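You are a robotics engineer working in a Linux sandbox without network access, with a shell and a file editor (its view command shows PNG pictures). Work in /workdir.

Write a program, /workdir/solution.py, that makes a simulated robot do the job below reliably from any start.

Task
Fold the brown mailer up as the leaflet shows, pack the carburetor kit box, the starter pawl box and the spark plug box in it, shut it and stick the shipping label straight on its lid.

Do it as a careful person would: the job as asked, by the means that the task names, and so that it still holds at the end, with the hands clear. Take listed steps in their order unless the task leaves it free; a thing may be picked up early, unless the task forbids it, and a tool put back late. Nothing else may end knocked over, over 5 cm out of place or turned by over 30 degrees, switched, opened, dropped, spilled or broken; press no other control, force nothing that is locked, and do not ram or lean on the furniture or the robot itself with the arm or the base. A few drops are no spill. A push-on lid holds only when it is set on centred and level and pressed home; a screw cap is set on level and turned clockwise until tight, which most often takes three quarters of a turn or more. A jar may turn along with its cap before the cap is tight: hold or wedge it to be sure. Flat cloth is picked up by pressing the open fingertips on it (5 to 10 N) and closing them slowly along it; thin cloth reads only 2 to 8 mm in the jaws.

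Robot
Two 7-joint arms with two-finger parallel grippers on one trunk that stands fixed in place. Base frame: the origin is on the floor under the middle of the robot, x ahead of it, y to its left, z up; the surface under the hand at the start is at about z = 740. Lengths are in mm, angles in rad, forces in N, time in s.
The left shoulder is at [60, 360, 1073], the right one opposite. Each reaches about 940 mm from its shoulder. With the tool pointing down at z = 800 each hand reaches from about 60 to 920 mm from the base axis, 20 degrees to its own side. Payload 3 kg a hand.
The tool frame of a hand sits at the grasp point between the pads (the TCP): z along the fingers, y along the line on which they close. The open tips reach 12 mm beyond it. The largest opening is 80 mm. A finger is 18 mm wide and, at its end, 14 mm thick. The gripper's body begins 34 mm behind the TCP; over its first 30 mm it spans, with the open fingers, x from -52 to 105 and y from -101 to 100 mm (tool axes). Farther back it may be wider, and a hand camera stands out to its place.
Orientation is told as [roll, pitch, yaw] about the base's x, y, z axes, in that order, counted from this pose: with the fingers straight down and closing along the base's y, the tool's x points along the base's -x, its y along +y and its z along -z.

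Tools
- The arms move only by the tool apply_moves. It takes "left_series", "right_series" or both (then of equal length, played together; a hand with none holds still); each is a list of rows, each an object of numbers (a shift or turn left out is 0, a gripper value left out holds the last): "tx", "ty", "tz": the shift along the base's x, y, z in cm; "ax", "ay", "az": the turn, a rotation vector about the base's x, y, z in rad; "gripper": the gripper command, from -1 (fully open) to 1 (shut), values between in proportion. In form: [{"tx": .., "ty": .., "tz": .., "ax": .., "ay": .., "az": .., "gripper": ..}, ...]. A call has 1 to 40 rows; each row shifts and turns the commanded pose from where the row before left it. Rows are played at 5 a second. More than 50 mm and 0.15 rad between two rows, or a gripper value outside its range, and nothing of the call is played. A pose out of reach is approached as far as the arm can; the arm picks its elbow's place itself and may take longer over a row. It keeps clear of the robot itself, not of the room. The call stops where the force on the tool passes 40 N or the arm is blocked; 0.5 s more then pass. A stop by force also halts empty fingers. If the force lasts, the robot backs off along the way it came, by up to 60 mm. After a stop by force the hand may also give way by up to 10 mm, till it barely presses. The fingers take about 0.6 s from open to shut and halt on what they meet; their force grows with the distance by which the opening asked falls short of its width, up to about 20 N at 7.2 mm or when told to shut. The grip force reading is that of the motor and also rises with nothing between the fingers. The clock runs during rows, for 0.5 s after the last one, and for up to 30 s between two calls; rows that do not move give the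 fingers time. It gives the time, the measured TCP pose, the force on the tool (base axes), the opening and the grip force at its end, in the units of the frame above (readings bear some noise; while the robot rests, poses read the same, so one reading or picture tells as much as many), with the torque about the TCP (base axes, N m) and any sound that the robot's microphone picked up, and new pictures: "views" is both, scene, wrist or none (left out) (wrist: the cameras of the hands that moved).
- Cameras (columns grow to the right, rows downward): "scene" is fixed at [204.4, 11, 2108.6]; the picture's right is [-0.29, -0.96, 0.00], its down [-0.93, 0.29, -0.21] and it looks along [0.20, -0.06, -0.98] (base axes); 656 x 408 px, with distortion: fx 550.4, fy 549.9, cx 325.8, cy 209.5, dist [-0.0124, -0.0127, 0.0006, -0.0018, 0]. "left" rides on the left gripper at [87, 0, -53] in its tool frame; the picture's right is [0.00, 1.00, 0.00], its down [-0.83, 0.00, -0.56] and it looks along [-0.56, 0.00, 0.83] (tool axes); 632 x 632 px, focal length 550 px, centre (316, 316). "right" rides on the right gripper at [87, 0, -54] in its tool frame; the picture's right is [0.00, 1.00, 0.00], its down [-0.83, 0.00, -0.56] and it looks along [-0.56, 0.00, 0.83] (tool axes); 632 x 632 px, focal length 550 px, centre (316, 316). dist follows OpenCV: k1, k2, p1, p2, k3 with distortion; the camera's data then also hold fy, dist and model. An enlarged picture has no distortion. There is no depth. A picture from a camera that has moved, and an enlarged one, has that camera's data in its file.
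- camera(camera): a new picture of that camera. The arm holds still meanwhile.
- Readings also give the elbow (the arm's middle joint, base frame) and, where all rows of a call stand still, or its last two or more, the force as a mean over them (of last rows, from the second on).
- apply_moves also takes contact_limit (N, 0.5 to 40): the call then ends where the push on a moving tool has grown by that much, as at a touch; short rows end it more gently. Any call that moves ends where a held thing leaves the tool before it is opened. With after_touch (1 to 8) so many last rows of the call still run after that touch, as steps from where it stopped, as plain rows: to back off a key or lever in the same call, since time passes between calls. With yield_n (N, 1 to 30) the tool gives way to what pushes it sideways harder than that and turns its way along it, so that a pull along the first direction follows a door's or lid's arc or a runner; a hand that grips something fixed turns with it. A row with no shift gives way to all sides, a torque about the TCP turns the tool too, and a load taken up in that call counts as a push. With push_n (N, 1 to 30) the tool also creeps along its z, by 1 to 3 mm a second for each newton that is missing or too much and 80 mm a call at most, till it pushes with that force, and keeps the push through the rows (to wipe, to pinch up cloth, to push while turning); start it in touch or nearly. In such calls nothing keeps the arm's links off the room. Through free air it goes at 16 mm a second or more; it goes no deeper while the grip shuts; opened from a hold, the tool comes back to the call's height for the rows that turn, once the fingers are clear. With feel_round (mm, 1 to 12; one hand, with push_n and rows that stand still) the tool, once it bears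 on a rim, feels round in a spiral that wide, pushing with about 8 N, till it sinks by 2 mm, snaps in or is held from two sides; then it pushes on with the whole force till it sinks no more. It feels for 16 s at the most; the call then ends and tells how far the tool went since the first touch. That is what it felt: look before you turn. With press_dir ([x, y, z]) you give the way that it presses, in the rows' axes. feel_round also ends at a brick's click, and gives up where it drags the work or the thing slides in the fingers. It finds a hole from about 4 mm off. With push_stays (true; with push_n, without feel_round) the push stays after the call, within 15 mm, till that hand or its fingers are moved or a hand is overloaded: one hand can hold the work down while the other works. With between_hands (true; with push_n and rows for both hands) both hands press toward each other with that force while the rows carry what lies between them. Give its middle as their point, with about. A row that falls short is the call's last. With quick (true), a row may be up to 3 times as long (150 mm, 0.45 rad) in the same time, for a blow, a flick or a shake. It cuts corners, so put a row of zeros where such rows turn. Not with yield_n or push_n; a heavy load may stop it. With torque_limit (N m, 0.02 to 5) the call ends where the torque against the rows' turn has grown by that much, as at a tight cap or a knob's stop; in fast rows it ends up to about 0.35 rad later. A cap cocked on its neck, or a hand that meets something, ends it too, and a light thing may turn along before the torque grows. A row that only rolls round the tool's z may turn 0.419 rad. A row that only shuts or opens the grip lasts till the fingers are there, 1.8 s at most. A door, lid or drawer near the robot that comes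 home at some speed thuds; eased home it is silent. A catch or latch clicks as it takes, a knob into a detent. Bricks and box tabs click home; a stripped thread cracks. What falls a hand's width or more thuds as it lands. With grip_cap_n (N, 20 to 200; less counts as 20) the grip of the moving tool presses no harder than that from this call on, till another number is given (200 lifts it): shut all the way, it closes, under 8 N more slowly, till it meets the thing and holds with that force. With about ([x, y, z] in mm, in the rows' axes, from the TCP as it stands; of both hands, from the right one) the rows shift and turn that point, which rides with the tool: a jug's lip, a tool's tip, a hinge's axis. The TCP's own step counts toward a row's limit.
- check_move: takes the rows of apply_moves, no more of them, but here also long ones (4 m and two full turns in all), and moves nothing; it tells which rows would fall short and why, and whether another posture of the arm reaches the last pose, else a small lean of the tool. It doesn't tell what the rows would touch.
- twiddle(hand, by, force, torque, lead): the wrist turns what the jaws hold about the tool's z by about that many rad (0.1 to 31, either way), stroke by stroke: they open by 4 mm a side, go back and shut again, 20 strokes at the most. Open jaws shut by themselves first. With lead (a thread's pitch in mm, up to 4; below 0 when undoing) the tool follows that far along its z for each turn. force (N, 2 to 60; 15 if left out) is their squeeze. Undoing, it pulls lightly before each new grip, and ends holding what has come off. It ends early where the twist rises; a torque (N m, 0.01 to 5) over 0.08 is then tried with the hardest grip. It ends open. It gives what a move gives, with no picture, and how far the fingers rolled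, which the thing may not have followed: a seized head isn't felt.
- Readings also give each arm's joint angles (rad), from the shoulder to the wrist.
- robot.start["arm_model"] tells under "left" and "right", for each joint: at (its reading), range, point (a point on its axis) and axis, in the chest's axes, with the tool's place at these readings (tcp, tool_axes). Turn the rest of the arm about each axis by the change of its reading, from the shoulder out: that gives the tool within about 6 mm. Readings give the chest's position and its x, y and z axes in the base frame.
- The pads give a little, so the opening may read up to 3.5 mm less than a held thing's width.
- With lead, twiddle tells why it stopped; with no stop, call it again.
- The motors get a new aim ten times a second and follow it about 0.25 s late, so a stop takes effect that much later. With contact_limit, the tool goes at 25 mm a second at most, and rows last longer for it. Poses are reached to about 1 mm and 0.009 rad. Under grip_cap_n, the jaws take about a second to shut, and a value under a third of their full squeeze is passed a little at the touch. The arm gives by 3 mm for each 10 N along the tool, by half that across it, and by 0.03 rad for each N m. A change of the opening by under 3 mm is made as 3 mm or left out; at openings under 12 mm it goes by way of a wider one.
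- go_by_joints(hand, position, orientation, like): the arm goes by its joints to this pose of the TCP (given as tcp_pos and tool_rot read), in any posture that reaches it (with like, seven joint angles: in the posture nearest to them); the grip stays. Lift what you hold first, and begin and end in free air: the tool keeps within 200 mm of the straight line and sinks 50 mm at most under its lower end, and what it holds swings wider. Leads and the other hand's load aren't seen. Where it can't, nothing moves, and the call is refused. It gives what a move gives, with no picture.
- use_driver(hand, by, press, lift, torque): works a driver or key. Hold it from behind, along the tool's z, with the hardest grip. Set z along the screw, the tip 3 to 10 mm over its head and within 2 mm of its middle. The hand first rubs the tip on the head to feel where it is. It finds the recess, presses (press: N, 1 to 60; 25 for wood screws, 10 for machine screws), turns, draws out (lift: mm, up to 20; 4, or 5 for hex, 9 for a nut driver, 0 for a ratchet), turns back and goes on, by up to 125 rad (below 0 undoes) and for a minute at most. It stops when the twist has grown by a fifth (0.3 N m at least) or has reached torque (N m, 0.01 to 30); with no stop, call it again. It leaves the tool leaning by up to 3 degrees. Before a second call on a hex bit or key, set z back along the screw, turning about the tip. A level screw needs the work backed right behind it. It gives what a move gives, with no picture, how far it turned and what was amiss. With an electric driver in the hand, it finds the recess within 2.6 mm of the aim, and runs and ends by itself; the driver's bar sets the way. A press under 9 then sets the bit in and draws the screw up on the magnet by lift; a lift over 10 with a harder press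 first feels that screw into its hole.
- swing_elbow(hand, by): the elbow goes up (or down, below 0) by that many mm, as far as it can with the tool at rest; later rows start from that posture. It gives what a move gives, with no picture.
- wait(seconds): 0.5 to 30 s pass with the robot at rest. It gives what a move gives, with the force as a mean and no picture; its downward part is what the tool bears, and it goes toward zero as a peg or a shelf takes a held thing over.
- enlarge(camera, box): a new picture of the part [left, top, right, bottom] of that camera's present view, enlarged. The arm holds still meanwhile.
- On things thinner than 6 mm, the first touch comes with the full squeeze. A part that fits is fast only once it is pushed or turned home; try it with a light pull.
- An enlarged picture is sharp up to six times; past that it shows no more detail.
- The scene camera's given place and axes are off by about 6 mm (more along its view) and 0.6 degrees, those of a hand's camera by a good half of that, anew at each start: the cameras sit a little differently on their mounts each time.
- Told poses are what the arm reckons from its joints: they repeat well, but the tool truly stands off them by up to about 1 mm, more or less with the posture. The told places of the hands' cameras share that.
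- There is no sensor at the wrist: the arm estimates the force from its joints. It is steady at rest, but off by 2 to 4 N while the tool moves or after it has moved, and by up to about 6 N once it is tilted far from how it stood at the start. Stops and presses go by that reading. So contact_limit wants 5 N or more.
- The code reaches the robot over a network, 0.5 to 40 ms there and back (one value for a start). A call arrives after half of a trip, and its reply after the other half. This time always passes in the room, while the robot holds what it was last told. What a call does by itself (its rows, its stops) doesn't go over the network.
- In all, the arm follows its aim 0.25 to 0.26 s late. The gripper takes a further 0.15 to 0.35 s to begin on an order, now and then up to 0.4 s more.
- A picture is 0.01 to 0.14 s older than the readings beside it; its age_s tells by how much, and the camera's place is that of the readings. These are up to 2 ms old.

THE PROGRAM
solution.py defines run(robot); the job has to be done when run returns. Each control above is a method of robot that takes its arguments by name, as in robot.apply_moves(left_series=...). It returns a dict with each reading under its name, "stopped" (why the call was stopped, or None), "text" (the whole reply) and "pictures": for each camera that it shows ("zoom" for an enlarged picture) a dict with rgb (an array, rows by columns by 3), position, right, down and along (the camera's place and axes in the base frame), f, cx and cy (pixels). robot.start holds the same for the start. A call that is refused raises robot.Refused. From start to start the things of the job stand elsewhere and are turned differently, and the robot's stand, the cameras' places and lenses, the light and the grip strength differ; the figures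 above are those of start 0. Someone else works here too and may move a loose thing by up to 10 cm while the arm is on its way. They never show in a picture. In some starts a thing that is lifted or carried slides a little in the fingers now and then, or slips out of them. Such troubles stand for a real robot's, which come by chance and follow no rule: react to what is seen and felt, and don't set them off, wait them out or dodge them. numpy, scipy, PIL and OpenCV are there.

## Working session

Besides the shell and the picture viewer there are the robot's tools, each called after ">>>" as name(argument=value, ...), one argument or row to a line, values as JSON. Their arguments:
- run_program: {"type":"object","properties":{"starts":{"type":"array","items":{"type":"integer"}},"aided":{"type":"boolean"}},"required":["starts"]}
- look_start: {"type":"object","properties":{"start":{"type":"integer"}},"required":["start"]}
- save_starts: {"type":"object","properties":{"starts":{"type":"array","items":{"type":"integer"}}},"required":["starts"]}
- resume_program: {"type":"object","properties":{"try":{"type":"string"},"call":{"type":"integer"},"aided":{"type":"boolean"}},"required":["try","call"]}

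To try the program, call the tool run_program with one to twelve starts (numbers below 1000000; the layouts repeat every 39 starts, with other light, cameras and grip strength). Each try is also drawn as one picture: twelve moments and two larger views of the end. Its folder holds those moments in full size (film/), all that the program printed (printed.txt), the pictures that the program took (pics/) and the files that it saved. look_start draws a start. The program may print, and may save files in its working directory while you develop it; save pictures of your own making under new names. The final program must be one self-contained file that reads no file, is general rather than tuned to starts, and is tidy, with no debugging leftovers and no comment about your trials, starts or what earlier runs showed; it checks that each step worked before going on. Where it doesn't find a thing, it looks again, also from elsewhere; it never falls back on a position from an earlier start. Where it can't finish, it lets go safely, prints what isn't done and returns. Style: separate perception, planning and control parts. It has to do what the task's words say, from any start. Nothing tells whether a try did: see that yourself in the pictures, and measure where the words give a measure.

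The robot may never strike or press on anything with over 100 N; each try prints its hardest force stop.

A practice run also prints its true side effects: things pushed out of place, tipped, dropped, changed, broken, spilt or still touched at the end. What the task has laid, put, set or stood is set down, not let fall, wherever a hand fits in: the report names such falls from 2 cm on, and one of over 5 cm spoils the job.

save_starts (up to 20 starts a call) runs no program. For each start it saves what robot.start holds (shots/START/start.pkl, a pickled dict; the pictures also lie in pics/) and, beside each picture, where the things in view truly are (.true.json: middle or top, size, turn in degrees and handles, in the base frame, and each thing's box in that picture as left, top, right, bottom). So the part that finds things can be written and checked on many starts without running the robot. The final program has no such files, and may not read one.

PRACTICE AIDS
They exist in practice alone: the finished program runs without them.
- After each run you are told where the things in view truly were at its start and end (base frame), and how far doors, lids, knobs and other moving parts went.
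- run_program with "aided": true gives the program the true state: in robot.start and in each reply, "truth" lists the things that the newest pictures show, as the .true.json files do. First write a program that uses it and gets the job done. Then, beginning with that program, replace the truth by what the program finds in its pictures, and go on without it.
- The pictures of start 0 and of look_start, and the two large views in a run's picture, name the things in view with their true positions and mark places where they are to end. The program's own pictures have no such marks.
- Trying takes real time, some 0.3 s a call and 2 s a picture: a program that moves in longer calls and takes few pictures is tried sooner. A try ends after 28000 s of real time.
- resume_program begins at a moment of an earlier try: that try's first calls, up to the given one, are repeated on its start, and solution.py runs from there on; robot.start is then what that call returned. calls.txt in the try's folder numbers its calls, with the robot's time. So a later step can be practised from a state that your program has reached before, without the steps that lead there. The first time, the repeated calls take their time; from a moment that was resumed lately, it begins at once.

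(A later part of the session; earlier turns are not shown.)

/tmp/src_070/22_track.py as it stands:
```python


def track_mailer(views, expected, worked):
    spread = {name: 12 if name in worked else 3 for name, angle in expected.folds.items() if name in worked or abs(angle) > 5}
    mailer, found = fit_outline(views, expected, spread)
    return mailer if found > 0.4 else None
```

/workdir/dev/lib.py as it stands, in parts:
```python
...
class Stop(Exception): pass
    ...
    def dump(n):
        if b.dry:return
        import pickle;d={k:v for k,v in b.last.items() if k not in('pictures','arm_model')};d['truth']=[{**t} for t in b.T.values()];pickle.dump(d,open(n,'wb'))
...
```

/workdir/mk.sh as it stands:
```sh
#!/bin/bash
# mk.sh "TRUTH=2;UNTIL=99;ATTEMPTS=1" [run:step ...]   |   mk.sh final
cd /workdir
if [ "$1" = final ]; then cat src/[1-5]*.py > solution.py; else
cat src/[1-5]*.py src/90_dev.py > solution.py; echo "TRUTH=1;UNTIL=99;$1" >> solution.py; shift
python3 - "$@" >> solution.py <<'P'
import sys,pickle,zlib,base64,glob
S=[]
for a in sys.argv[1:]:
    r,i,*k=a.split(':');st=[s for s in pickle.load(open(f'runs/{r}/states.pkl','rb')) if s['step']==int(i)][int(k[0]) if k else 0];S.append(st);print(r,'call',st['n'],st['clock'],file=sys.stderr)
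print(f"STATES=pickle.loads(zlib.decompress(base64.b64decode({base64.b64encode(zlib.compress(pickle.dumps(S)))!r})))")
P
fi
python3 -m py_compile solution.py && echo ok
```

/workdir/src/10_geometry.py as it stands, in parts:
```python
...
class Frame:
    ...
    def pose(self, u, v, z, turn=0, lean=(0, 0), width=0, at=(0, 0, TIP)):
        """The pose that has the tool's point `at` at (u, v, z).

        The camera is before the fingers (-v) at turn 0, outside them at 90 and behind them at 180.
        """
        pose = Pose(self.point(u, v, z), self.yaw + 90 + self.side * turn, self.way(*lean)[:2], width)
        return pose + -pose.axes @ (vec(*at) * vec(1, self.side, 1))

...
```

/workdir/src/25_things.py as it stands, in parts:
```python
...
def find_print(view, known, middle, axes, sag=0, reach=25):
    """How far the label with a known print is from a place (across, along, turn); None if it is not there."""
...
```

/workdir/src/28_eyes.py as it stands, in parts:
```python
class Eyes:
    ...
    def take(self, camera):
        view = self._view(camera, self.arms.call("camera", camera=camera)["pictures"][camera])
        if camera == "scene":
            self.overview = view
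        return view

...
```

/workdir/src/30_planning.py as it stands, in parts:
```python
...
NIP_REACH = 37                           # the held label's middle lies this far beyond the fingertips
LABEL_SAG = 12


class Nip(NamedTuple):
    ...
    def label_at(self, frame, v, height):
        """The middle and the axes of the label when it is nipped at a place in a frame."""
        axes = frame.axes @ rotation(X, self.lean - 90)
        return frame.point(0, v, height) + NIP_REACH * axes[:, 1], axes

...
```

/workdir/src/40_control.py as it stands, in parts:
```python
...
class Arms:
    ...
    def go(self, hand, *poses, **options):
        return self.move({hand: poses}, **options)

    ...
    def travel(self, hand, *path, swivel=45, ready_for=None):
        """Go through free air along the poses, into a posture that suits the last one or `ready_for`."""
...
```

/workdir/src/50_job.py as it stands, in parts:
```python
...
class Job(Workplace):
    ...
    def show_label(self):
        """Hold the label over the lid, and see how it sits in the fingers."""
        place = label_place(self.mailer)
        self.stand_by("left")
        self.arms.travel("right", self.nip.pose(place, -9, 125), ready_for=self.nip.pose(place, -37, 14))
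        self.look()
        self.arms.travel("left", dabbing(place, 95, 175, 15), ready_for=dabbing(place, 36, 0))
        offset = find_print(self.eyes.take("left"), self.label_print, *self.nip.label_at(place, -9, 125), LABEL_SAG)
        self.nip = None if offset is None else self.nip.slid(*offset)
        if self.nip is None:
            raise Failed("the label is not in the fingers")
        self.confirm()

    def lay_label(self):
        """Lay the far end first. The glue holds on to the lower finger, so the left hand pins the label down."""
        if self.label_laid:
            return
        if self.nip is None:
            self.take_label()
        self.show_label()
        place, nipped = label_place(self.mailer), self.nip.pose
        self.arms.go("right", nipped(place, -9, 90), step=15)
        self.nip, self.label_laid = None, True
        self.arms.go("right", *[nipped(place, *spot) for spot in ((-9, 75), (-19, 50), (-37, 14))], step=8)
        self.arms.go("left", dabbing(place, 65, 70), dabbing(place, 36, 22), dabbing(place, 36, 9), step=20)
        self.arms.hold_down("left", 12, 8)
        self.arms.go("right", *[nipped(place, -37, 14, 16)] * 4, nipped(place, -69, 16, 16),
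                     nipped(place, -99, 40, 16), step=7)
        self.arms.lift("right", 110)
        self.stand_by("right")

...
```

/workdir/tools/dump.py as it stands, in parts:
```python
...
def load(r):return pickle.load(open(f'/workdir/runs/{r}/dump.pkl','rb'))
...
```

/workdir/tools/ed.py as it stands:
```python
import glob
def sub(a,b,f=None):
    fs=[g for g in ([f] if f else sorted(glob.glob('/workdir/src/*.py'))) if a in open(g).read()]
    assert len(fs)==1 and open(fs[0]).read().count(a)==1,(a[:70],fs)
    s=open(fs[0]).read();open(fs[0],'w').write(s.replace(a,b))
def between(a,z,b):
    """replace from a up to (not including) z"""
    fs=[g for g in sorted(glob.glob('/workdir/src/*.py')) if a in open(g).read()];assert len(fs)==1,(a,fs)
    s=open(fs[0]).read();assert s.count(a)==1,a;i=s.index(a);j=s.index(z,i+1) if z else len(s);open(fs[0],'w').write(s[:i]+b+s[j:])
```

```bash
cd /workdir && cat src/20_perception.py; sed -n 1,178p src/22_track.py
```

```text
# ======================================================================================
# Perception
# ======================================================================================

CARD_WARMTH = 0.44                       # log(red / blue) of the card, over that of the grey table


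def robot_spheres(arms):
    """Spheres (x, y, z, radius) that cover both arms."""
    spheres = []
    for hand in HANDS:
        pose = arms.pose(hand)
        tool = [(0, side * (pose.width / 2 + out), z, radius) for side in (-1, 1)
                for out, z, radius in ((7, 6, 14), (7, -8, 15), (12, -24, 19))]
        tool += [(0, y, z, 29) for y in range(-88, 89, 22) for z in (-52, -85)]
        tool += [(x, 0, -70, 28) for x in (-36, 45, 90)] + [(0, 0, z, 54) for z in range(-135, -270, -40)]
        spheres += [(*pose.p + pose.axes @ sphere[:3], sphere[3]) for sphere in tool]
        joints = arms.kinematics[hand].forward(arms.joints(hand))[2]
        links = [joints[0] - 330 * Z, joints[0], joints[3], joints[4], pose.drawn_back(215).p]
        for start, end in zip(links, links[1:]):
            spheres += [(*point, 95) for point in np.linspace(start, end, 7)]
    return np.array(spheres)


class View:
    """A picture with its camera. `mount` holds the axes in which the camera's error is constant."""

    def __init__(self, camera, picture, mount, spheres):
        self.camera, self.mount = camera, mount
        self.told = (np.array(picture["position"]),
                     np.array([picture["right"], picture["down"], picture["along"]]))
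        self.position, self.axes = self.told
        self.focal = vec(picture["f"], picture.get("fy", picture["f"]))
        self.centre = vec(picture["cx"], picture["cy"]) - 0.5
        self.distortion = picture.get("dist")
        self.tone = np.log(cv2.GaussianBlur(picture["rgb"].astype(np.float32), (0, 0), 0.7) + 4)
        self.clear = np.ones(self.tone.shape[:2], np.float32)
        depths = self.depth(spheres[:, :3])
        for pixel, depth, radius in zip(self.project(spheres[:, :3]), depths, spheres[:, 3]):
            if depth > 1.2 * radius and abs(pixel).max() < 4000:
                size = radius * self.focal[0] / np.sqrt(depth ** 2 - radius ** 2)
                cv2.circle(self.clear, tuple(map(int, pixel)), int(size), 0, -1)

    def correct(self, error):
        """Shift the camera by error[:3] and turn it by error[3:]."""
        turn = Rotation.from_rotvec(self.mount @ np.radians(error[3:])).as_matrix()
        self.position, self.axes = self.told[0] + self.mount @ error[:3], self.told[1] @ turn.T

    def depth(self, points):
        return (points - self.position) @ self.axes[2]

    def project(self, points):
        local = (points - self.position) @ self.axes.T
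        plane = local[..., :2] / np.maximum(local[..., 2:], 1)
        if self.distortion is not None:
            k1, k2, p1, p2, k3 = self.distortion
            square = np.minimum((plane ** 2).sum(-1, keepdims=True), 2)
            plane = (plane * (1 + square * (k1 + square * (k2 + square * k3)))
                     + 2 * plane * (plane @ (p2, p1))[..., None] + square * (p2, p1))
        return self.centre + self.focal * plane

    def ground(self, pixels, height):
        """Where the rays through the pixels meet a level plane."""
        rays = np.insert((pixels - self.centre) / self.focal, 2, 1, -1) @ self.axes
        return self.position + rays * (height - self.position[2]) / np.minimum(rays[..., 2:], -1e-3)

    @staticmethod
    def sample(image, pixels):
        return cv2.remap(image, pixels.astype(np.float32), None, cv2.INTER_LINEAR)

    def from_above(self, image, xs, ys, height=TABLE):
        """The image as a map of a level plane; rows go along x and columns along y."""
        return self.sample(image, self.project(np.stack(np.broadcast_arrays(xs[:, None], ys, height), -1)))

    def card(self):
        """1 where the picture has the card's colour; 0 for grey things and for stronger colours."""
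        warmth = (self.tone[..., 0] - self.tone[..., 2]) / CARD_WARMTH
        return np.clip(np.minimum(warmth, 2 * (2.4 - warmth)), 0, 1)


def table_tone(view):
    """The log colour of the table in this view: the least warm of the large bright areas."""
    xs, ys = np.arange(330, 800, 5.0), np.arange(-540, 540, 5.0)
    tones = view.from_above(view.tone, xs, ys)[view.from_above(view.clear, xs, ys) > 0.9]
    tones = tones[tones[:, 1] > 4.4]
    if len(tones) < 100:
        return vec(5.15, 5.1, 5.03)
    warmth = tones[:, 0] - tones[:, 2]
    return np.median(tones[abs(warmth - np.percentile(warmth, 10)) < 0.15], 0)


def best_match(evidence, template, xs, ys, yaws):
    """The (x, y, yaw, score) at which weighted polygons lie best on a map of evidence."""
    cell = xs[1] - xs[0]
    half = int(max(np.linalg.norm(outline, axis=1).max() for outline, _ in template) / cell) + 1
    padded = cv2.copyMakeBorder(evidence, half, half, half, half, cv2.BORDER_CONSTANT, value=0)
    matches = []
    for yaw in yaws:
        kernel = np.zeros((2 * half + 1, 2 * half + 1), np.float32)
        for outline, weight in template:
            corners = Frame((0, 0), yaw).outline(outline)[:, ::-1] / cell + half
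            cv2.fillConvexPoly(kernel, np.round(corners * 16).astype(np.int32), weight, shift=4)
        _, score, _, (column, row) = cv2.minMaxLoc(cv2.matchTemplate(padded, kernel, cv2.TM_CCORR))
        matches.append((xs[row], ys[column], yaw, score / abs(kernel).sum()))
    return max(matches, key=lambda match: match[3])


def merged_map(views, images, xs, ys, height=TABLE):
    """The mean from above of one image per view, over the views in which each spot is in sight."""
    total = sum(view.from_above(image * view.clear, xs, ys, height) for view, image in zip(views, images))
    return total / np.maximum(sum(view.from_above(view.clear, xs, ys, height) for view in views), 1)


def find_blank(views):
    """The flat blank, wherever it lies, to within a few mm; None if it is not in sight."""
    xs, ys = np.arange(100, 1000, 5.0), np.arange(-560, 560, 5.0)
    evidence = merged_map(views, [2 * view.card - 1 for view in views], xs, ys)
    centre = vec(0, 60)
    template = [((panel.outline - centre) * 1.1, -0.5) for panel in PANELS.values()]
    template += [(panel.outline - centre, 1) for panel in PANELS.values()]
    yaw = best_match(evidence, template, xs, ys, range(-180, 180, 8))[2]
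    x, y, yaw, score = best_match(evidence, template, xs, ys, range(yaw - 6, yaw + 7, 2))
    return Mailer.flat(*Frame((x, y), yaw).point(*-centre)[:2], yaw) if score > 0.35 else None


def find_table_edge(views):
    """The x of the table's front edge: the farthest straight step that the cameras agree on."""
    xs, ys = np.arange(205, 520, 2.0), np.arange(-560, 560, 4.0)
    lengths = {}
    for view in views:
        usable = view.from_above(view.clear * (view.card < 0.5), xs, ys) > 0.9
        tone = view.from_above(view.tone, xs, ys)
        steps = np.clip(tone[3:] - tone[:-3], -0.08, 0.08) * (usable[3:] & usable[:-3])[..., None]
        strength = np.maximum(np.linalg.norm(cv2.blur(steps, (15, 1)), axis=2) - 0.03, 0).sum(1)
        lengths.setdefault(view.camera, []).append(cv2.dilate(strength[:, None], np.ones((3, 1)))[:, 0])
    support = np.sum([np.sqrt(np.max(found, 0)) for found in lengths.values()], 0)
    last = np.flatnonzero(support > 0.7 * support.max())[-1]
    first = max(last - 6, 0)
    return float(xs[first + np.argmax(support[first:last + 1])] + 4)


def panel_sides():
    """Every panel as eight half planes: their outward normals and their offsets."""
    corners = np.array([np.resize(panel.outline, (9, 2)) for panel in PANELS.values()])
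    normals = np.diff(corners, axis=1)[..., ::-1] * (1, -1)
    normals *= np.sign((normals * (corners[:, :8] - corners.mean(1, keepdims=True))).sum(2, keepdims=True))
    normals /= np.linalg.norm(normals, axis=2, keepdims=True)
    return normals, (normals * corners[:, :8]).sum(2)


SIDE_NORMALS, SIDE_OFFSETS = panel_sides()


def panel_gaps(points):
    """For each panel, how far points in its plane lie outside it; negative inside."""
    return (points[..., :2] @ SIDE_NORMALS.transpose(0, 2, 1) - SIDE_OFFSETS[:, None]).max(2)


def outline_samples():
    """Points along the outline of every panel: the panel's index, the point, and the outward normal."""
    samples = []
    for index, panel in enumerate(PANELS.values()):
        for start, end, normal in zip(panel.outline, np.roll(panel.outline, -1, 0), SIDE_NORMALS[index]):
            count = int(np.linalg.norm(end - start) / 8)
            samples += [(index, (*start + (end - start) * (k + 0.5) / count, 0), (*normal, 0)) for k in range(count)]
    return [np.array(column) for column in zip(*samples)]


EDGE_PANEL, EDGE_POINT, EDGE_OUTWARD = outline_samples()


class Edges:
    """The outline samples of a mailer in the base frame."""

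    def __init__(self, mailer):
        self.turns, self.shifts = map(np.array, zip(*mailer.placements().values()))
        turns = self.turns[EDGE_PANEL]
        self.points = (turns @ EDGE_POINT[..., None])[..., 0] + self.shifts[EDGE_PANEL]
        self.outward, self.normals = (turns @ EDGE_OUTWARD[..., None])[..., 0], turns[..., 2]

    def _in_panels(self, points):
        return (points - self.shifts[:, None]) @ self.turns

    def seen_from(self, eye):
        """Which samples are neither hidden by a panel nor on a crease that is still flat."""
        eye, points, beyond = map(self._in_panels, (eye[None], self.points, self.points + 2.5 * self.outward))
        behind = points[..., 2] * np.sign(eye[..., 2]) < -2
        crossing = eye + (points - eye) * eye[..., 2:] / (eye[..., 2:] - points[..., 2:] + 1e-9)
        flat = (abs(beyond[..., 2]) < 1.1) & (panel_gaps(beyond) < 0)
        return ~np.any(behind & (panel_gaps(crossing) < 2) | flat, 0)


def draw_mailer(view, polygons, shrink):
    mask = np.zeros(view.clear[::shrink, ::shrink].shape, np.float32)
    for polygon in polygons:
        if view.depth(polygon).min() > 10:
            cv2.fillConvexPoly(mask, np.round(view.project(polygon) * 16 / shrink).astype(np.int32), 1, shift=4)
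    return mask


class Matches(NamedTuple):
    """Outline samples, where a view shows their edges, and how clearly."""

    index: np.ndarray
    face: np.ndarray
    pixel: np.ndarray
    across: np.ndarray
    strength: np.ndarray

    def misses(self, view, edges):
        points = edges.points[self.index] + edges.normals[self.index] * self.face[:, None]
        return ((view.project(points) - self.pixel) * self.across).sum(1)


def match_edges(view, mailer, reach):
    """Look for the mailer's edges within `reach` mm of where they are expected."""
    edges = Edges(mailer)
    pixels = view.project(edges.points)
    scale = view.focal[0] / np.maximum(view.depth(edges.points), 1)[:, None]
    along = view.project(edges.points + np.cross(edges.outward, edges.normals)) - pixels
    across = along[:, ::-1] * (1, -1) / (np.linalg.norm(along, axis=1, keepdims=True) + 1e-9) * scale
    sides = view.sample(draw_mailer(view, mailer.polygons().values(), 2),
                        (pixels[:, None] + across[:, None] * [[-4], [4]]) / 2)
    outward = sides[:, 0] - sides[:, 1]
    outer = abs(outward) > 0.9
    across *= np.where(outward < 0, -1, 1)[:, None]
    face = CARD / 2 * np.sign(np.where(outer, ((view.project(edges.points + edges.normals) - pixels) * across).sum(1),
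                                       ((view.position - edges.points) * edges.normals).sum(1)))
    pixels = view.project(edges.points + edges.normals * face[:, None])

    offsets = np.arange(-reach - 2, reach + 2.1, 0.5)
    lines = pixels[:, None] + across[:, None] * offsets[:, None]
    in_sight = (edges.seen_from(view.position) & (view.sample(view.clear, lines).min(1) > 0.9)
                & (scale[:, 0] > 0.6) & (scale[:, 0] < 12) & (np.linalg.norm(along, axis=1) > 0.3 * scale[:, 0]))
    tone, card = (np.mean([view.sample(image, lines + along[:, None] * shift) for shift in (-3, -1, 1, 3)], 0)
                  for image in (view.tone, view.card))
    step = np.linalg.norm(cv2.filter2D(tone, -1, vec(1, 1, 1, 0, -1, -1, -1)[None] / 3), axis=2)
    drop = cv2.filter2D(card, -1, vec(1, 1, 1, 1, 0, -1, -1, -1, -1)[None] / 4)
    strength = np.sqrt(step / 0.22) + 3 * outer[:, None] * drop
    best = 4 + np.argmax((strength * (1 - 0.4 * (offsets / reach) ** 2))[:, 4:-4], 1)
    before, peak, after = (strength[np.arange(len(best)), best + shift] for shift in (-1, 0, 1))
    offset = offsets[best] + np.clip(0.25 * (after - before) / np.maximum(2 * peak - before - after, 1e-3), -0.5, 0.5)
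    index = np.flatnonzero(in_sight)
    return Matches(index, face[index], (pixels + across * offset[:, None])[index], (across / scale ** 2)[index],
                   (np.clip(2 * peak - 1, 0, 1) * np.where(outer, 1, 0.8))[index])


CAMERA_SPREAD = {"scene": vec(6, 6, 9, 0.6, 0.6, 0.6),
                 "left": vec(3.5, 3.5, 3.5, 0.4, 0.4, 0.4),
                 "right": vec(3.5, 3.5, 3.5, 0.4, 0.4, 0.4)}


class Fit(NamedTuple):
    """A fitted mailer, and for each edge point that should be in sight, its panel and whether it was found."""

    mailer: Mailer
    panels: np.ndarray
    found: np.ndarray

    @property
    def share(self):
        return self.found.sum() / max(len(self.found), 30)

    @property
    def support(self):
        return np.sum(self.found - 0.45)

    def explains(self, creases):
        return np.sum(self.found[np.isin(self.panels, [1 + CREASES.index(name) for name in creases])] - 0.85) > -2


def fit_outline(views, mailer, spread, camera_errors=None, reaches=(9, 5, 3)):
    """Move the mailer, and the creases named in `spread`, till its edges lie on the pictures.

    With `camera_errors` given, the errors of those cameras are fitted too, in place.
    """
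    creases, cameras = list(spread), list(camera_errors or ())
    sigma = np.concatenate([(8, 8, 4), list(spread.values()), *(CAMERA_SPREAD[name] for name in cameras)])
    prior = np.concatenate([mailer[:3], [mailer.folds[name] for name in creases], np.zeros(6 * len(cameras))])

    def unpack(values):
        for name, error in zip(cameras, values[3 + len(creases):].reshape(-1, 6)):
            camera_errors[name] = error
        for view in views:
            if view.camera in cameras:
                view.correct(camera_errors[view.camera])
        return Mailer(*values[:3], mailer.folds).folded(dict(zip(creases, values[3:])))

    def misses(values):
        edges = Edges(unpack(values))
        return np.concatenate([found.misses(view, edges) for view, found in zip(views, matches)])

    values = prior.copy()
    for reach in reaches:
        matches = [match_edges(view, unpack(values), reach) for view in views]
        strength, miss = np.concatenate([found.strength for found in matches]), misses(values)
        jacobian = np.array([(misses(values + step) - miss) / 0.01 for step in np.diag(sigma * 0.01)]).T
        change = np.zeros(len(values))
        for tolerance in reach * vec(1, 0.5, 0.4, 0.4):
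            weight = 0.05 * strength / (1 + ((miss + jacobian @ change) / tolerance) ** 2) ** 2
            change = np.linalg.solve((jacobian.T * weight) @ jacobian + np.eye(len(values)),
                                     (prior - values) / sigma - (jacobian.T * weight) @ miss)
        values = values + change * sigma
    return Fit(unpack(values), EDGE_PANEL[np.concatenate([found.index for found in matches])],
               (abs(misses(values)) < 2) & (strength > 0.25))


class Silhouettes:
    """Rates a mailer by the lit card that it covers in some views, less the grey that it covers, in square cm."""

    SHRINK = 4

    def __init__(self, views, middle):
        self.views, self.maps = views, []
        for view in views:
            warmth, brightness = (view.tone[..., 0] - view.tone[..., 2]) / CARD_WARMTH, view.tone[..., 1]
            evidence = ((abs(warmth - 1.03) < 0.3) & (brightness > -0.75)).astype(np.float32) - (abs(warmth) < 0.5)
            cell = self.SHRINK * max(view.depth(middle), 200) / view.focal[0] / 10
            self.maps.append(cv2.blur(evidence * view.clear, (self.SHRINK,) * 2)[::self.SHRINK, ::self.SHRINK] * cell ** 2)
```

```bash
cd /workdir && python3 - <<'E'
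import pickle,numpy as np
np.set_printoptions(precision=0,suppress=True,linewidth=220)
for s,a in ((25,538),(14,612)):
    d=pickle.load(open(f'runs/073_start{s}/dump.pkl','rb'))
    for t in d['trace']:
        if t['n']>a and t['hands']:
            h=t['hands'][0];T=t['truth'];m=T.get('brown mailer');l=T.get('shipping label')
            print(t['n'],t['at'][0],h[0],np.array(t[h+'_tcp_pos']),np.array(t[h+'_wrist_force']),t[h+'_grip_width'],'M',m and m['centre'][:2],m and m['yaw'],'L',l and l['centre'],l and l['yaw'])
E
```

```text
539 lay_label:2312 r [451. -24. 906.] [ 3. -1.  0.] 0.3 M [466.0, -1.0] -91.0 L [481.0, -24.0, 868.0] -91.0
540 lay_label:2314 r [423. -24. 830.] [ 4. -2.  1.] 0.3 M [461.0, -1.0] -91.0 L [467.0, -24.0, 819.0] -91.0
541 lay_label:2315 l [518. -22. 824.] [-1.  0.  0.] 28.2 M [461.0, -1.0] -91.0 L [467.0, -24.0, 819.0] -91.0
542 lay_label:2316 l [518. -22. 822.] [-2.  2. 10.] 27.9 M [461.0, -1.0] -91.0 L [467.0, -24.0, 819.0] -91.0
543 lay_label:2316 l [518. -22. 822.] [-2.  0. 12.] 27.9 M [461.0, -1.0] -91.0 L [467.0, -24.0, 819.0] -91.0
544 lay_label:2317 r [367. -24. 862.] [ 4. -1. -1.] 16.2 M [461.0, -1.0] -91.0 L [463.0, -24.0, 807.0] -91.0
545 lay_label:2319 r [368. -23. 972.] [ 3. -1. -2.] 16.2 M [461.0, -1.0] -91.0 L [463.0, -24.0, 807.0] -91.0
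546 stand_by:1746 r [ 421. -131.  951.] [ 1. -1. -0.] 16.2 M [461.0, -1.0] -91.0 L [463.0, -24.0, 807.0] -91.0
547 stand_by:1746 r [ 481. -253.  928.] [ 0. -0. -1.] 16.2 M [461.0, -1.0] -91.0 L [463.0, -24.0, 807.0] -91.0
548 press_label:2336 l [508. -21. 823.] [ 3.  2. 10.] 28.2 M [459.0, -1.0] -91.0 L [460.0, -24.0, 806.0] -91.0
549 press_label:2337 l [508. -21. 823.] [4. 1. 8.] 28.2 M [459.0, -1.0] -91.0 L [460.0, -24.0, 806.0] -91.0
550 press_label:2336 l [489. -22. 822.] [ 3. -0.  7.] 28.2 M [457.0, -1.0] -91.0 L [459.0, -24.0, 806.0] -91.0
551 press_label:2337 l [489. -22. 822.] [ 2.  1. 10.] 28.2 M [457.0, -1.0] -91.0 L [459.0, -24.0, 806.0] -91.0
552 press_label:2336 l [473. -21. 822.] [1. 1. 4.] 28.2 M [457.0, -1.0] -91.0 L [458.0, -24.0, 806.0] -91.0
553 press_label:2337 l [473. -21. 822.] [0. 1. 8.] 28.2 M [457.0, -1.0] -91.0 L [458.0, -24.0, 806.0] -91.0
554 press_label:2336 l [457. -21. 821.] [ 0. -0.  4.] 28.2 M [456.0, -2.0] -91.0 L [458.0, -25.0, 806.0] -91.0
555 press_label:2337 l [457. -21. 821.] [1. 1. 9.] 28.2 M [456.0, -2.0] -91.0 L [458.0, -25.0, 806.0] -91.0
556 press_label:2336 l [446. -21. 821.] [-1.  2.  3.] 28.2 M [456.0, -2.0] -91.0 L [458.0, -25.0, 806.0] -91.0
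557 press_label:2337 l [446. -22. 821.] [-1.  2.  9.] 28.2 M [456.0, -2.0] -91.0 L [458.0, -25.0, 806.0] -91.0
558 press_label:2336 l [434. -20. 820.] [-1.  1.  2.] 28.2 M [456.0, -2.0] -91.0 L [458.0, -25.0, 806.0] -91.0
559 press_label:2337 l [434. -21. 820.] [-0.  2.  7.] 27.9 M [456.0, -2.0] -91.0 L [458.0, -25.0, 806.0] -91.0
560 press_label:2338 l [434. -20. 918.] [-2.  0.  0.] 28.2 M [456.0, -2.0] -91.0 L [458.0, -25.0, 806.0] -91.0
561 stand_by:1746 l [454. 100. 922.] [ 1. -1.  1.] 28.2 M [456.0, -2.0] -91.0 L [458.0, -25.0, 806.0] -91.0
562 stand_by:1746 l [480. 250. 927.] [-1. -1.  0.] 28.2 M [456.0, -2.0] -91.0 L [458.0, -25.0, 806.0] -91.0
613 lay_label:2312 r [448. -54. 906.] [-1. -3.  2.] 0.3 M [467.0, -39.0] -92.0 L [480.0, -56.0, 868.0] -92.0
614 lay_label:2314 r [420. -53. 831.] [ 0. -2.  1.] 0.3 M [467.0, -39.0] -92.0 L [466.0, -56.0, 819.0] -92.0
615 lay_label:2315 l [517. -60. 824.] [-2. -1.  2.] 28.2 M [467.0, -39.0] -92.0 L [466.0, -56.0, 819.0] -92.0
616 lay_label:2316 l [517. -59. 822.] [-2.  3. 13.] 28.2 M [467.0, -39.0] -92.0 L [466.0, -56.0, 819.0] -92.0
617 lay_label:2316 l [517. -59. 822.] [-0. -1. 12.] 28.2 M [467.0, -39.0] -92.0 L [466.0, -56.0, 819.0] -92.0
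618 lay_label:2317 r [364. -51. 863.] [1. 0. 0.] 16.1 M [467.0, -39.0] -92.0 L [461.0, -55.0, 807.0] -92.0
619 lay_label:2319 r [364. -51. 974.] [ 1. -0.  0.] 16.1 M [467.0, -39.0] -92.0 L [461.0, -55.0, 807.0] -92.0
620 stand_by:1746 r [ 418. -157.  953.] [ 3. -1.  0.] 16.1 M [467.0, -39.0] -92.0 L [461.0, -55.0, 807.0] -92.0
621 stand_by:1746 r [ 487. -289.  927.] [2. 2. 1.] 16.1 M [467.0, -39.0] -92.0 L [461.0, -55.0, 807.0] -92.0
622 press_label:2336 l [505. -58. 822.] [ 5. -1. 10.] 28.2 M [466.0, -39.0] -92.0 L [460.0, -56.0, 806.0] -92.0
623 press_label:2337 l [504. -58. 822.] [ 4. -0.  7.] 28.2 M [466.0, -39.0] -92.0 L [460.0, -56.0, 806.0] -92.0
624 press_label:2336 l [487. -58. 822.] [-0. -3.  4.] 28.2 M [465.0, -39.0] -92.0 L [459.0, -56.0, 806.0] -92.0
625 press_label:2337 l [487. -58. 822.] [-0. -2.  8.] 28.2 M [465.0, -39.0] -92.0 L [459.0, -56.0, 806.0] -92.0
626 press_label:2336 l [471. -58. 821.] [ 0. -2.  3.] 28.5 M [465.0, -39.0] -92.0 L [459.0, -56.0, 806.0] -92.0
627 press_label:2337 l [471. -58. 821.] [-1. -0.  8.] 28.2 M [465.0, -39.0] -92.0 L [459.0, -56.0, 806.0] -92.0
628 press_label:2336 l [456. -57. 820.] [-0. -2.  2.] 28.2 M [465.0, -39.0] -92.0 L [459.0, -56.0, 806.0] -92.0
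629 press_label:2337 l [456. -57. 820.] [-2.  0. 10.] 28.2 M [465.0, -39.0] -92.0 L [459.0, -56.0, 806.0] -92.0
630 press_label:2336 l [443. -56. 821.] [-2. -1.  1.] 28.2 M [465.0, -39.0] -92.0 L [459.0, -56.0, 806.0] -92.0
631 press_label:2337 l [443. -56. 820.] [-4.  1.  7.] 28.2 M [465.0, -39.0] -92.0 L [459.0, -56.0, 806.0] -92.0
632 press_label:2336 l [433. -57. 821.] [-1. -1.  0.] 28.2 M [465.0, -39.0] -92.0 L [459.0, -56.0, 806.0] -92.0
633 press_label:2337 l [433. -57. 820.] [-2.  0.  9.] 28.5 M [465.0, -39.0] -92.0 L [459.0, -56.0, 806.0] -92.0
634 press_label:2338 l [433. -56. 918.] [-2. -1. -1.] 28.2 M [465.0, -39.0] -92.0 L [459.0, -56.0, 806.0] -92.0
635 stand_by:1746 l [452.  79. 923.] [-2. -2.  0.] 28.2 M [465.0, -39.0] -92.0 L [459.0, -56.0, 806.0] -92.0
636 stand_by:1746 l [470. 214. 927.] [-1. -2.  0.] 28.2 M [465.0, -39.0] -92.0 L [459.0, -56.0, 806.0] -92.0
```

```bash
cd /workdir && cat > /tmp/e7.py <<'E'
import sys; sys.path.insert(0,'tools')
from ed import *
sub('''        self.arms.travel("right", self.nip.pose(place, -9, 125), ready_for=self.nip.pose(place, -37, 14))''',
    '''        self.arms.travel("right", self.nip.pose(place, *LABEL_SHOWN), ready_for=self.nip.pose(place, *LABEL_LAID))''')
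sub('''        offset = find_print(self.eyes.take("left"), self.label_print, *self.nip.label_at(place, -9, 125), LABEL_SAG)''',
    '''        middle, axes = self.nip.label_at(place, *LABEL_SHOWN)
        offset = find_print(self.eyes.take("left"), self.label_print, middle, axes, LABEL_SAG)''')
sub('''nipped(place, -9, 90), step=15)''','''nipped(place, -7, 90), step=15)''')
sub('''for spot in ((-9, 75), (-19, 50), (-37, 14))], step=8)''','''for spot in ((-7, 75), (-17, 50), LABEL_LAID)], step=8)''')
sub('''        self.arms.go("right", *[nipped(place, -37, 14, 16)] * 4, nipped(place, -69, 16, 16),
                     nipped(place, -99, 40, 16), step=7)''','''        self.arms.go("right", *[nipped(place, *spot, 16) for spot in (*[LABEL_LAID] * 4, (-67, 16), (-97, 40))], step=7)''')
sub('''LABEL_SAG = 12
''','''LABEL_SAG = 12                           # and its far end hangs down this far
LABEL_SHOWN, LABEL_LAID = (-7, 125), (-35, 14)           # v and height of the fingertips over the lid
''')
E
python3 /tmp/e7.py && ./mk.sh "TRUTH=0;UNTIL=99;ATTEMPTS=4" && OMP_NUM_THREADS=1 timeout 500 python3 dev/dry2.py 1,21 2>&1 | tail -20
```

```text
ok
1 661s 335 calls [444. -22. 430. -22. 450. -22. 440. -40.] 
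21 667s 345 calls [418.5 -30.  418.5 -30.  458.5 -30.  440.  -40. ] 
2.fold_front_wall:371 | r cam/hand 15@1,15@21
```

>>> run_program(
  starts=[39,40,44,48,49,50,55,60,67,70,76,77],
  aided=true,
)

```text
start 39: the program ran to its end; ended at 900 s after 574 calls; force stops 0; side effects: none; picture: runs/077_start39/film.png
truly, at the start (base frame, mm): brown mailer middle [442.0, -40.0, 741.0], turned -110.0 degrees; carburetor kit box middle [463.0, 248.0, 748.0], turned 18.0 degrees; brown mailer inside top [446.0, -41.0, 743.0], turned -110.0 degrees; starter pawl box middle [557.0, 313.0, 748.0], turned 124.0 degrees; spark plug box middle [712.0, 132.0, 751.0], turned -163.0 degrees; shipping label middle [479.0, -344.0, 815.0], turned -121.0 degrees; brown mailer right lid wing middle [580.0, -209.0, 741.0], turned to 0.0 degrees (shut 90.0, open 0.0); label feeder middle [507.0, -361.0, 777.0], turned -121.0 degrees; brown mailer right back ear middle [487.0, -186.0, 741.0], turned to 0.0 degrees (shut 90.0, open 0.0); brown mailer lid middle [617.0, -104.0, 741.0], turned to -0.0 degrees (shut 90.0, open 0.0); brown mailer tuck flap middle [701.0, -135.0, 741.0], turned to -0.0 degrees (shut 90.0, open 0.0); brown mailer back wall middle [531.0, -72.0, 741.0], turned to -0.0 degrees (shut 90.0, open 0.0); brown mailer left inner wall middle [512.0, 150.0, 741.0], turned to 0.0 degrees (shut 90.0, open 0.0); brown mailer right outer wall middle [397.0, -162.0, 741.0], turned to 0.0 degrees (shut 90.0, open 0.0); brown mailer right wall top middle [385.0, -196.0, 741.0], turned to 0.0 degrees (shut 90.0, open 0.0); brown mailer left wall top middle [500.0, 117.0, 741.0], turned to 0.0 degrees (shut 90.0, open 0.0)
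truly, at the end (base frame, mm): brown mailer middle [430.0, 41.0, 741.0], turned -92.0 degrees; shipping label middle [432.0, 22.0, 806.0], turned -93.0 degrees; brown mailer right wall top middle [428.0, -54.0, 807.0], turned to 83.7 degrees (shut 90.0, open 0.0); brown mailer left wall top middle [433.0, 137.0, 807.0], turned to 80.0 degrees (shut 90.0, open 0.0); label feeder middle [507.0, -361.0, 777.0], turned -121.0 degrees; brown mailer right outer wall middle [428.0, -57.0, 774.0], turned to 89.6 degrees (shut 90.0, open 0.0); brown mailer left outer wall middle [433.0, 140.0, 774.0], turned to 89.7 degrees (shut 90.0, open 0.0); brown mailer right lid wing middle [428.0, -46.0, 780.0], turned to 89.1 degrees (shut 90.0, open 0.0); brown mailer right inner wall middle [428.0, -50.0, 775.0], turned to 95.6 degrees (shut 90.0, open 0.0); brown mailer left lid wing middle [434.0, 129.0, 780.0], turned to 89.1 degrees (shut 90.0, open 0.0); brown mailer left inner wall middle [433.0, 133.0, 776.0], turned to 99.3 degrees (shut 90.0, open 0.0); brown mailer left front ear middle [399.0, 137.0, 773.0], turned to 89.6 degrees (shut 90.0, open 0.0); brown mailer lid middle [431.0, 41.0, 804.0], turned to 91.1 degrees (shut 90.0, open 0.0); brown mailer back wall middle [491.0, 40.0, 774.0], turned to 91.1 degrees (shut 90.0, open 0.0); brown mailer tuck flap middle [372.0, 43.0, 773.0], turned to 88.5 degrees (shut 90.0, open 0.0); brown mailer front wall middle [369.0, 43.0, 774.0], turned to 89.3 degrees (shut 90.0, open 0.0)
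truly, parts that move: brown mailer right lid wing turns from 90 (shut) to 0 (open) degrees: 0 at the start, 0 to 149.8 on the way, 89.1 at the end; brown mailer right back ear turns from 90 (shut) to 0 (open) degrees: 0 at the start, -0.9 to 148.8 on the way, 89.6 at the end; brown mailer lid turns from 90 (shut) to 0 (open) degrees: -0 at the start, -50.7 to 91.2 on the way, 91.1 at the end; brown mailer tuck flap turns from 90 (shut) to 0 (open) degrees: -0 at the start, -3.8 to 117.4 on the way, 88.5 at the end; brown mailer back wall turns from 90 (shut) to 0 (open) degrees: -0 at the start, -0 to 141.7 on the way, 91.1 at the end; brown mailer left inner wall turns from 90 (shut) to 0 (open) degrees: 0 at the start, 0 to 110.8 on the way, 99.3 at the end; brown mailer right outer wall turns from 90 (shut) to 0 (open) degrees: 0 at the start, 0 to 90.4 on the way, 89.6 at the end; brown mailer right wall top turns from 90 (shut) to 0 (open) degrees: 0 at the start, -0.1 to 99.1 on the way, 83.7 at the end
undone [] 900s

start 40: the program ran to its end; ended at 855 s after 534 calls; force stops 0; side effects: none; picture: runs/077_start40/film.png
truly, at the start (base frame, mm): brown mailer middle [687.0, -22.0, 741.0], turned 62.0 degrees; carburetor kit box middle [590.0, 439.0, 748.0], turned 159.0 degrees; brown mailer inside top [683.0, -20.0, 743.0], turned 62.0 degrees; starter pawl box middle [515.0, 347.0, 748.0], turned -27.0 degrees; spark plug box middle [602.0, 267.0, 751.0], turned -7.0 degrees; shipping label middle [741.0, -347.0, 815.0], turned -76.0 degrees; brown mailer left back ear middle [548.0, -87.0, 741.0], turned to 0.0 degrees (shut 90.0, open 0.0); brown mailer left outer wall middle [626.0, -138.0, 741.0], turned to 0.0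 degrees (shut 90.0, open 0.0); brown mailer left wall top middle [609.0, -170.0, 741.0], turned to 0.0 degrees (shut 90.0, open 0.0); brown mailer left inner wall middle [593.0, -201.0, 741.0], turned to 0.0 degrees (shut 90.0, open 0.0); brown mailer left lid wing middle [469.0, -33.0, 741.0], turned to 0.0 degrees (shut 90.0, open 0.0); brown mailer back wall middle [603.0, 22.0, 741.0], turned to -0.0 degrees (shut 90.0, open 0.0); brown mailer left front ear middle [712.0, -174.0, 741.0], turned to -0.0 degrees (shut 90.0, open 0.0); brown mailer lid middle [522.0, 65.0, 741.0], turned to -0.0 degrees (shut 90.0, open 0.0); brown mailer front wall middle [770.0, -66.0, 741.0], turned to 0.0 degrees (shut 90.0, open 0.0); brown mailer right lid wing middle [573.0, 164.0, 741.0], turned to 0.0 degrees (shut 90.0, open 0.0)
truly, at the end (base frame, mm): brown mailer middle [422.0, -24.0, 741.0], turned -91.0 degrees; shipping label middle [426.0, -41.0, 806.0], turned -91.0 degrees; brown mailer left wall top middle [424.0, 71.0, 807.0], turned to 82.7 degrees (shut 90.0, open 0.0); brown mailer right wall top middle [419.0, -119.0, 807.0], turned to 85.2 degrees (shut 90.0, open 0.0); brown mailer left outer wall middle [424.0, 74.0, 774.0], turned to 89.6 degrees (shut 90.0, open 0.0); brown mailer right outer wall middle [419.0, -123.0, 774.0], turned to 89.6 degrees (shut 90.0, open 0.0); brown mailer left lid wing middle [425.0, 63.0, 780.0], turned to 89.1 degrees (shut 90.0, open 0.0); brown mailer left inner wall middle [424.0, 67.0, 775.0], turned to 96.6 degrees (shut 90.0, open 0.0); brown mailer right lid wing middle [420.0, -112.0, 780.0], turned to 89.1 degrees (shut 90.0, open 0.0); brown mailer right inner wall middle [420.0, -116.0, 775.0], turned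 to 94.1 degrees (shut 90.0, open 0.0); brown mailer left front ear middle [390.0, 72.0, 773.0], turned to 89.5 degrees (shut 90.0, open 0.0); brown mailer right front ear middle [385.0, -119.0, 773.0], turned to 89.5 degrees (shut 90.0, open 0.0); brown mailer lid middle [422.0, -24.0, 804.0], turned to 91.2 degrees (shut 90.0, open 0.0); brown mailer back wall middle [483.0, -26.0, 774.0], turned to 91.0 degrees (shut 90.0, open 0.0); brown mailer tuck flap middle [363.0, -23.0, 773.0], turned to 88.4 degrees (shut 90.0, open 0.0); brown mailer front wall middle [360.0, -23.0, 774.0], turned to 89.3 degrees (shut 90.0, open 0.0)
truly, parts that move: brown mailer left back ear turns from 90 (shut) to 0 (open) degrees: 0 at the start, -13.8 to 149.4 on the way, 89.6 at the end; brown mailer left outer wall turns from 90 (shut) to 0 (open) degrees: 0 at the start, 0 to 90.4 on the way, 89.6 at the end; brown mailer left wall top turns from 90 (shut) to 0 (open) degrees: 0 at the start, -0.1 to 87.1 on the way, 82.7 at the end; brown mailer left inner wall turns from 90 (shut) to 0 (open) degrees: 0 at the start, 0 to 110.9 on the way, 96.6 at the end; brown mailer left lid wing turns from 90 (shut) to 0 (open) degrees: 0 at the start, 0 to 148.7 on the way, 89.1 at the end; brown mailer back wall turns from 90 (shut) to 0 (open) degrees: -0 at the start, -0 to 141.5 on the way, 91 at the end; brown mailer left front ear turns from 90 (shut) to 0 (open) degrees: -0 at the start, -19.6 to 151.6 on the way, 89.5 at the end; brown mailer lid turns from 90 (shut) to 0 (open) degrees: -0 at the start, -50.7 to 91.2 on the way, 91.2 at the end
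undone [] 855s

start 44: the program ran to its end; ended at 1107 s after 741 calls; force stops 0; side effects: po pawls broken; picture: runs/077_start44/film.png
truly, at the start (base frame, mm): brown mailer middle [611.0, -67.0, 741.0], turned 170.0 degrees; carburetor kit box middle [511.0, 129.0, 748.0], turned 5.0 degrees; brown mailer inside top [610.0, -71.0, 743.0], turned 170.0 degrees; starter pawl box middle [731.0, 233.0, 748.0], turned -130.0 degrees; spark plug box middle [632.0, 218.0, 751.0], turned 133.0 degrees; shipping label middle [519.0, -459.0, 815.0], turned -116.0 degrees; brown mailer back wall middle [594.0, -160.0, 741.0], turned to -0.0 degrees (shut 90.0, open 0.0); brown mailer lid middle [578.0, -251.0, 741.0], turned to -0.0 degrees (shut 90.0, open 0.0); brown mailer left lid wing middle [687.0, -271.0, 741.0], turned to 0.0 degrees (shut 90.0, open 0.0); brown mailer left back ear middle [715.0, -180.0, 741.0], turned to 0.0 degrees (shut 90.0, open 0.0); brown mailer tuck flap middle [562.0, -338.0, 741.0], turned to -0.0 degrees (shut 90.0, open 0.0); brown mailer right front ear middle [507.0, 46.0, 741.0], turned to -0.0 degrees (shut 90.0, open 0.0); brown mailer right lid wing middle [468.0, -231.0, 741.0], turned to 0.0 degrees (shut 90.0, open 0.0); brown mailer right back ear middle [474.0, -136.0, 741.0], turned to 0.0 degrees (shut 90.0, open 0.0); brown mailer left outer wall middle [740.0, -91.0, 741.0], turned to 0.0 degrees (shut 90.0, open 0.0); brown mailer left wall top middle [775.0, -97.0, 741.0], turned to 0.0 degrees (shut 90.0, open 0.0)
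truly, at the end (base frame, mm): brown mailer middle [417.0, -30.0, 741.0], turned -91.0 degrees; shipping label middle [446.0, -292.0, 871.0], turned -175.0 degrees; brown mailer left wall top middle [419.0, 65.0, 807.0], turned to 84.1 degrees (shut 90.0, open 0.0); brown mailer right wall top middle [414.0, -125.0, 807.0], turned to 88.5 degrees (shut 90.0, open 0.0); brown mailer left outer wall middle [419.0, 68.0, 774.0], turned to 89.6 degrees (shut 90.0, open 0.0); brown mailer left lid wing middle [420.0, 57.0, 780.0], turned to 89.1 degrees (shut 90.0, open 0.0); brown mailer left inner wall middle [419.0, 61.0, 775.0], turned to 95.2 degrees (shut 90.0, open 0.0); brown mailer right outer wall middle [414.0, -129.0, 774.0], turned to 89.6 degrees (shut 90.0, open 0.0); brown mailer right lid wing middle [415.0, -118.0, 780.0], turned to 89.1 degrees (shut 90.0, open 0.0); brown mailer right inner wall middle [414.0, -122.0, 775.0], turned to 90.9 degrees (shut 90.0, open 0.0); brown mailer right front ear middle [380.0, -124.0, 773.0], turned to 89.5 degrees (shut 90.0, open 0.0); label feeder middle [549.0, -474.0, 777.0], turned -117.0 degrees; brown mailer lid middle [417.0, -30.0, 804.0], turned to 91.5 degrees (shut 90.0, open 0.0); brown mailer back wall middle [478.0, -32.0, 774.0], turned to 90.7 degrees (shut 90.0, open 0.0); brown mailer tuck flap middle [358.0, -29.0, 773.0], turned to 88.1 degrees (shut 90.0, open 0.0); brown mailer front wall middle [355.0, -29.0, 774.0], turned to 89.4 degrees (shut 90.0, open 0.0)
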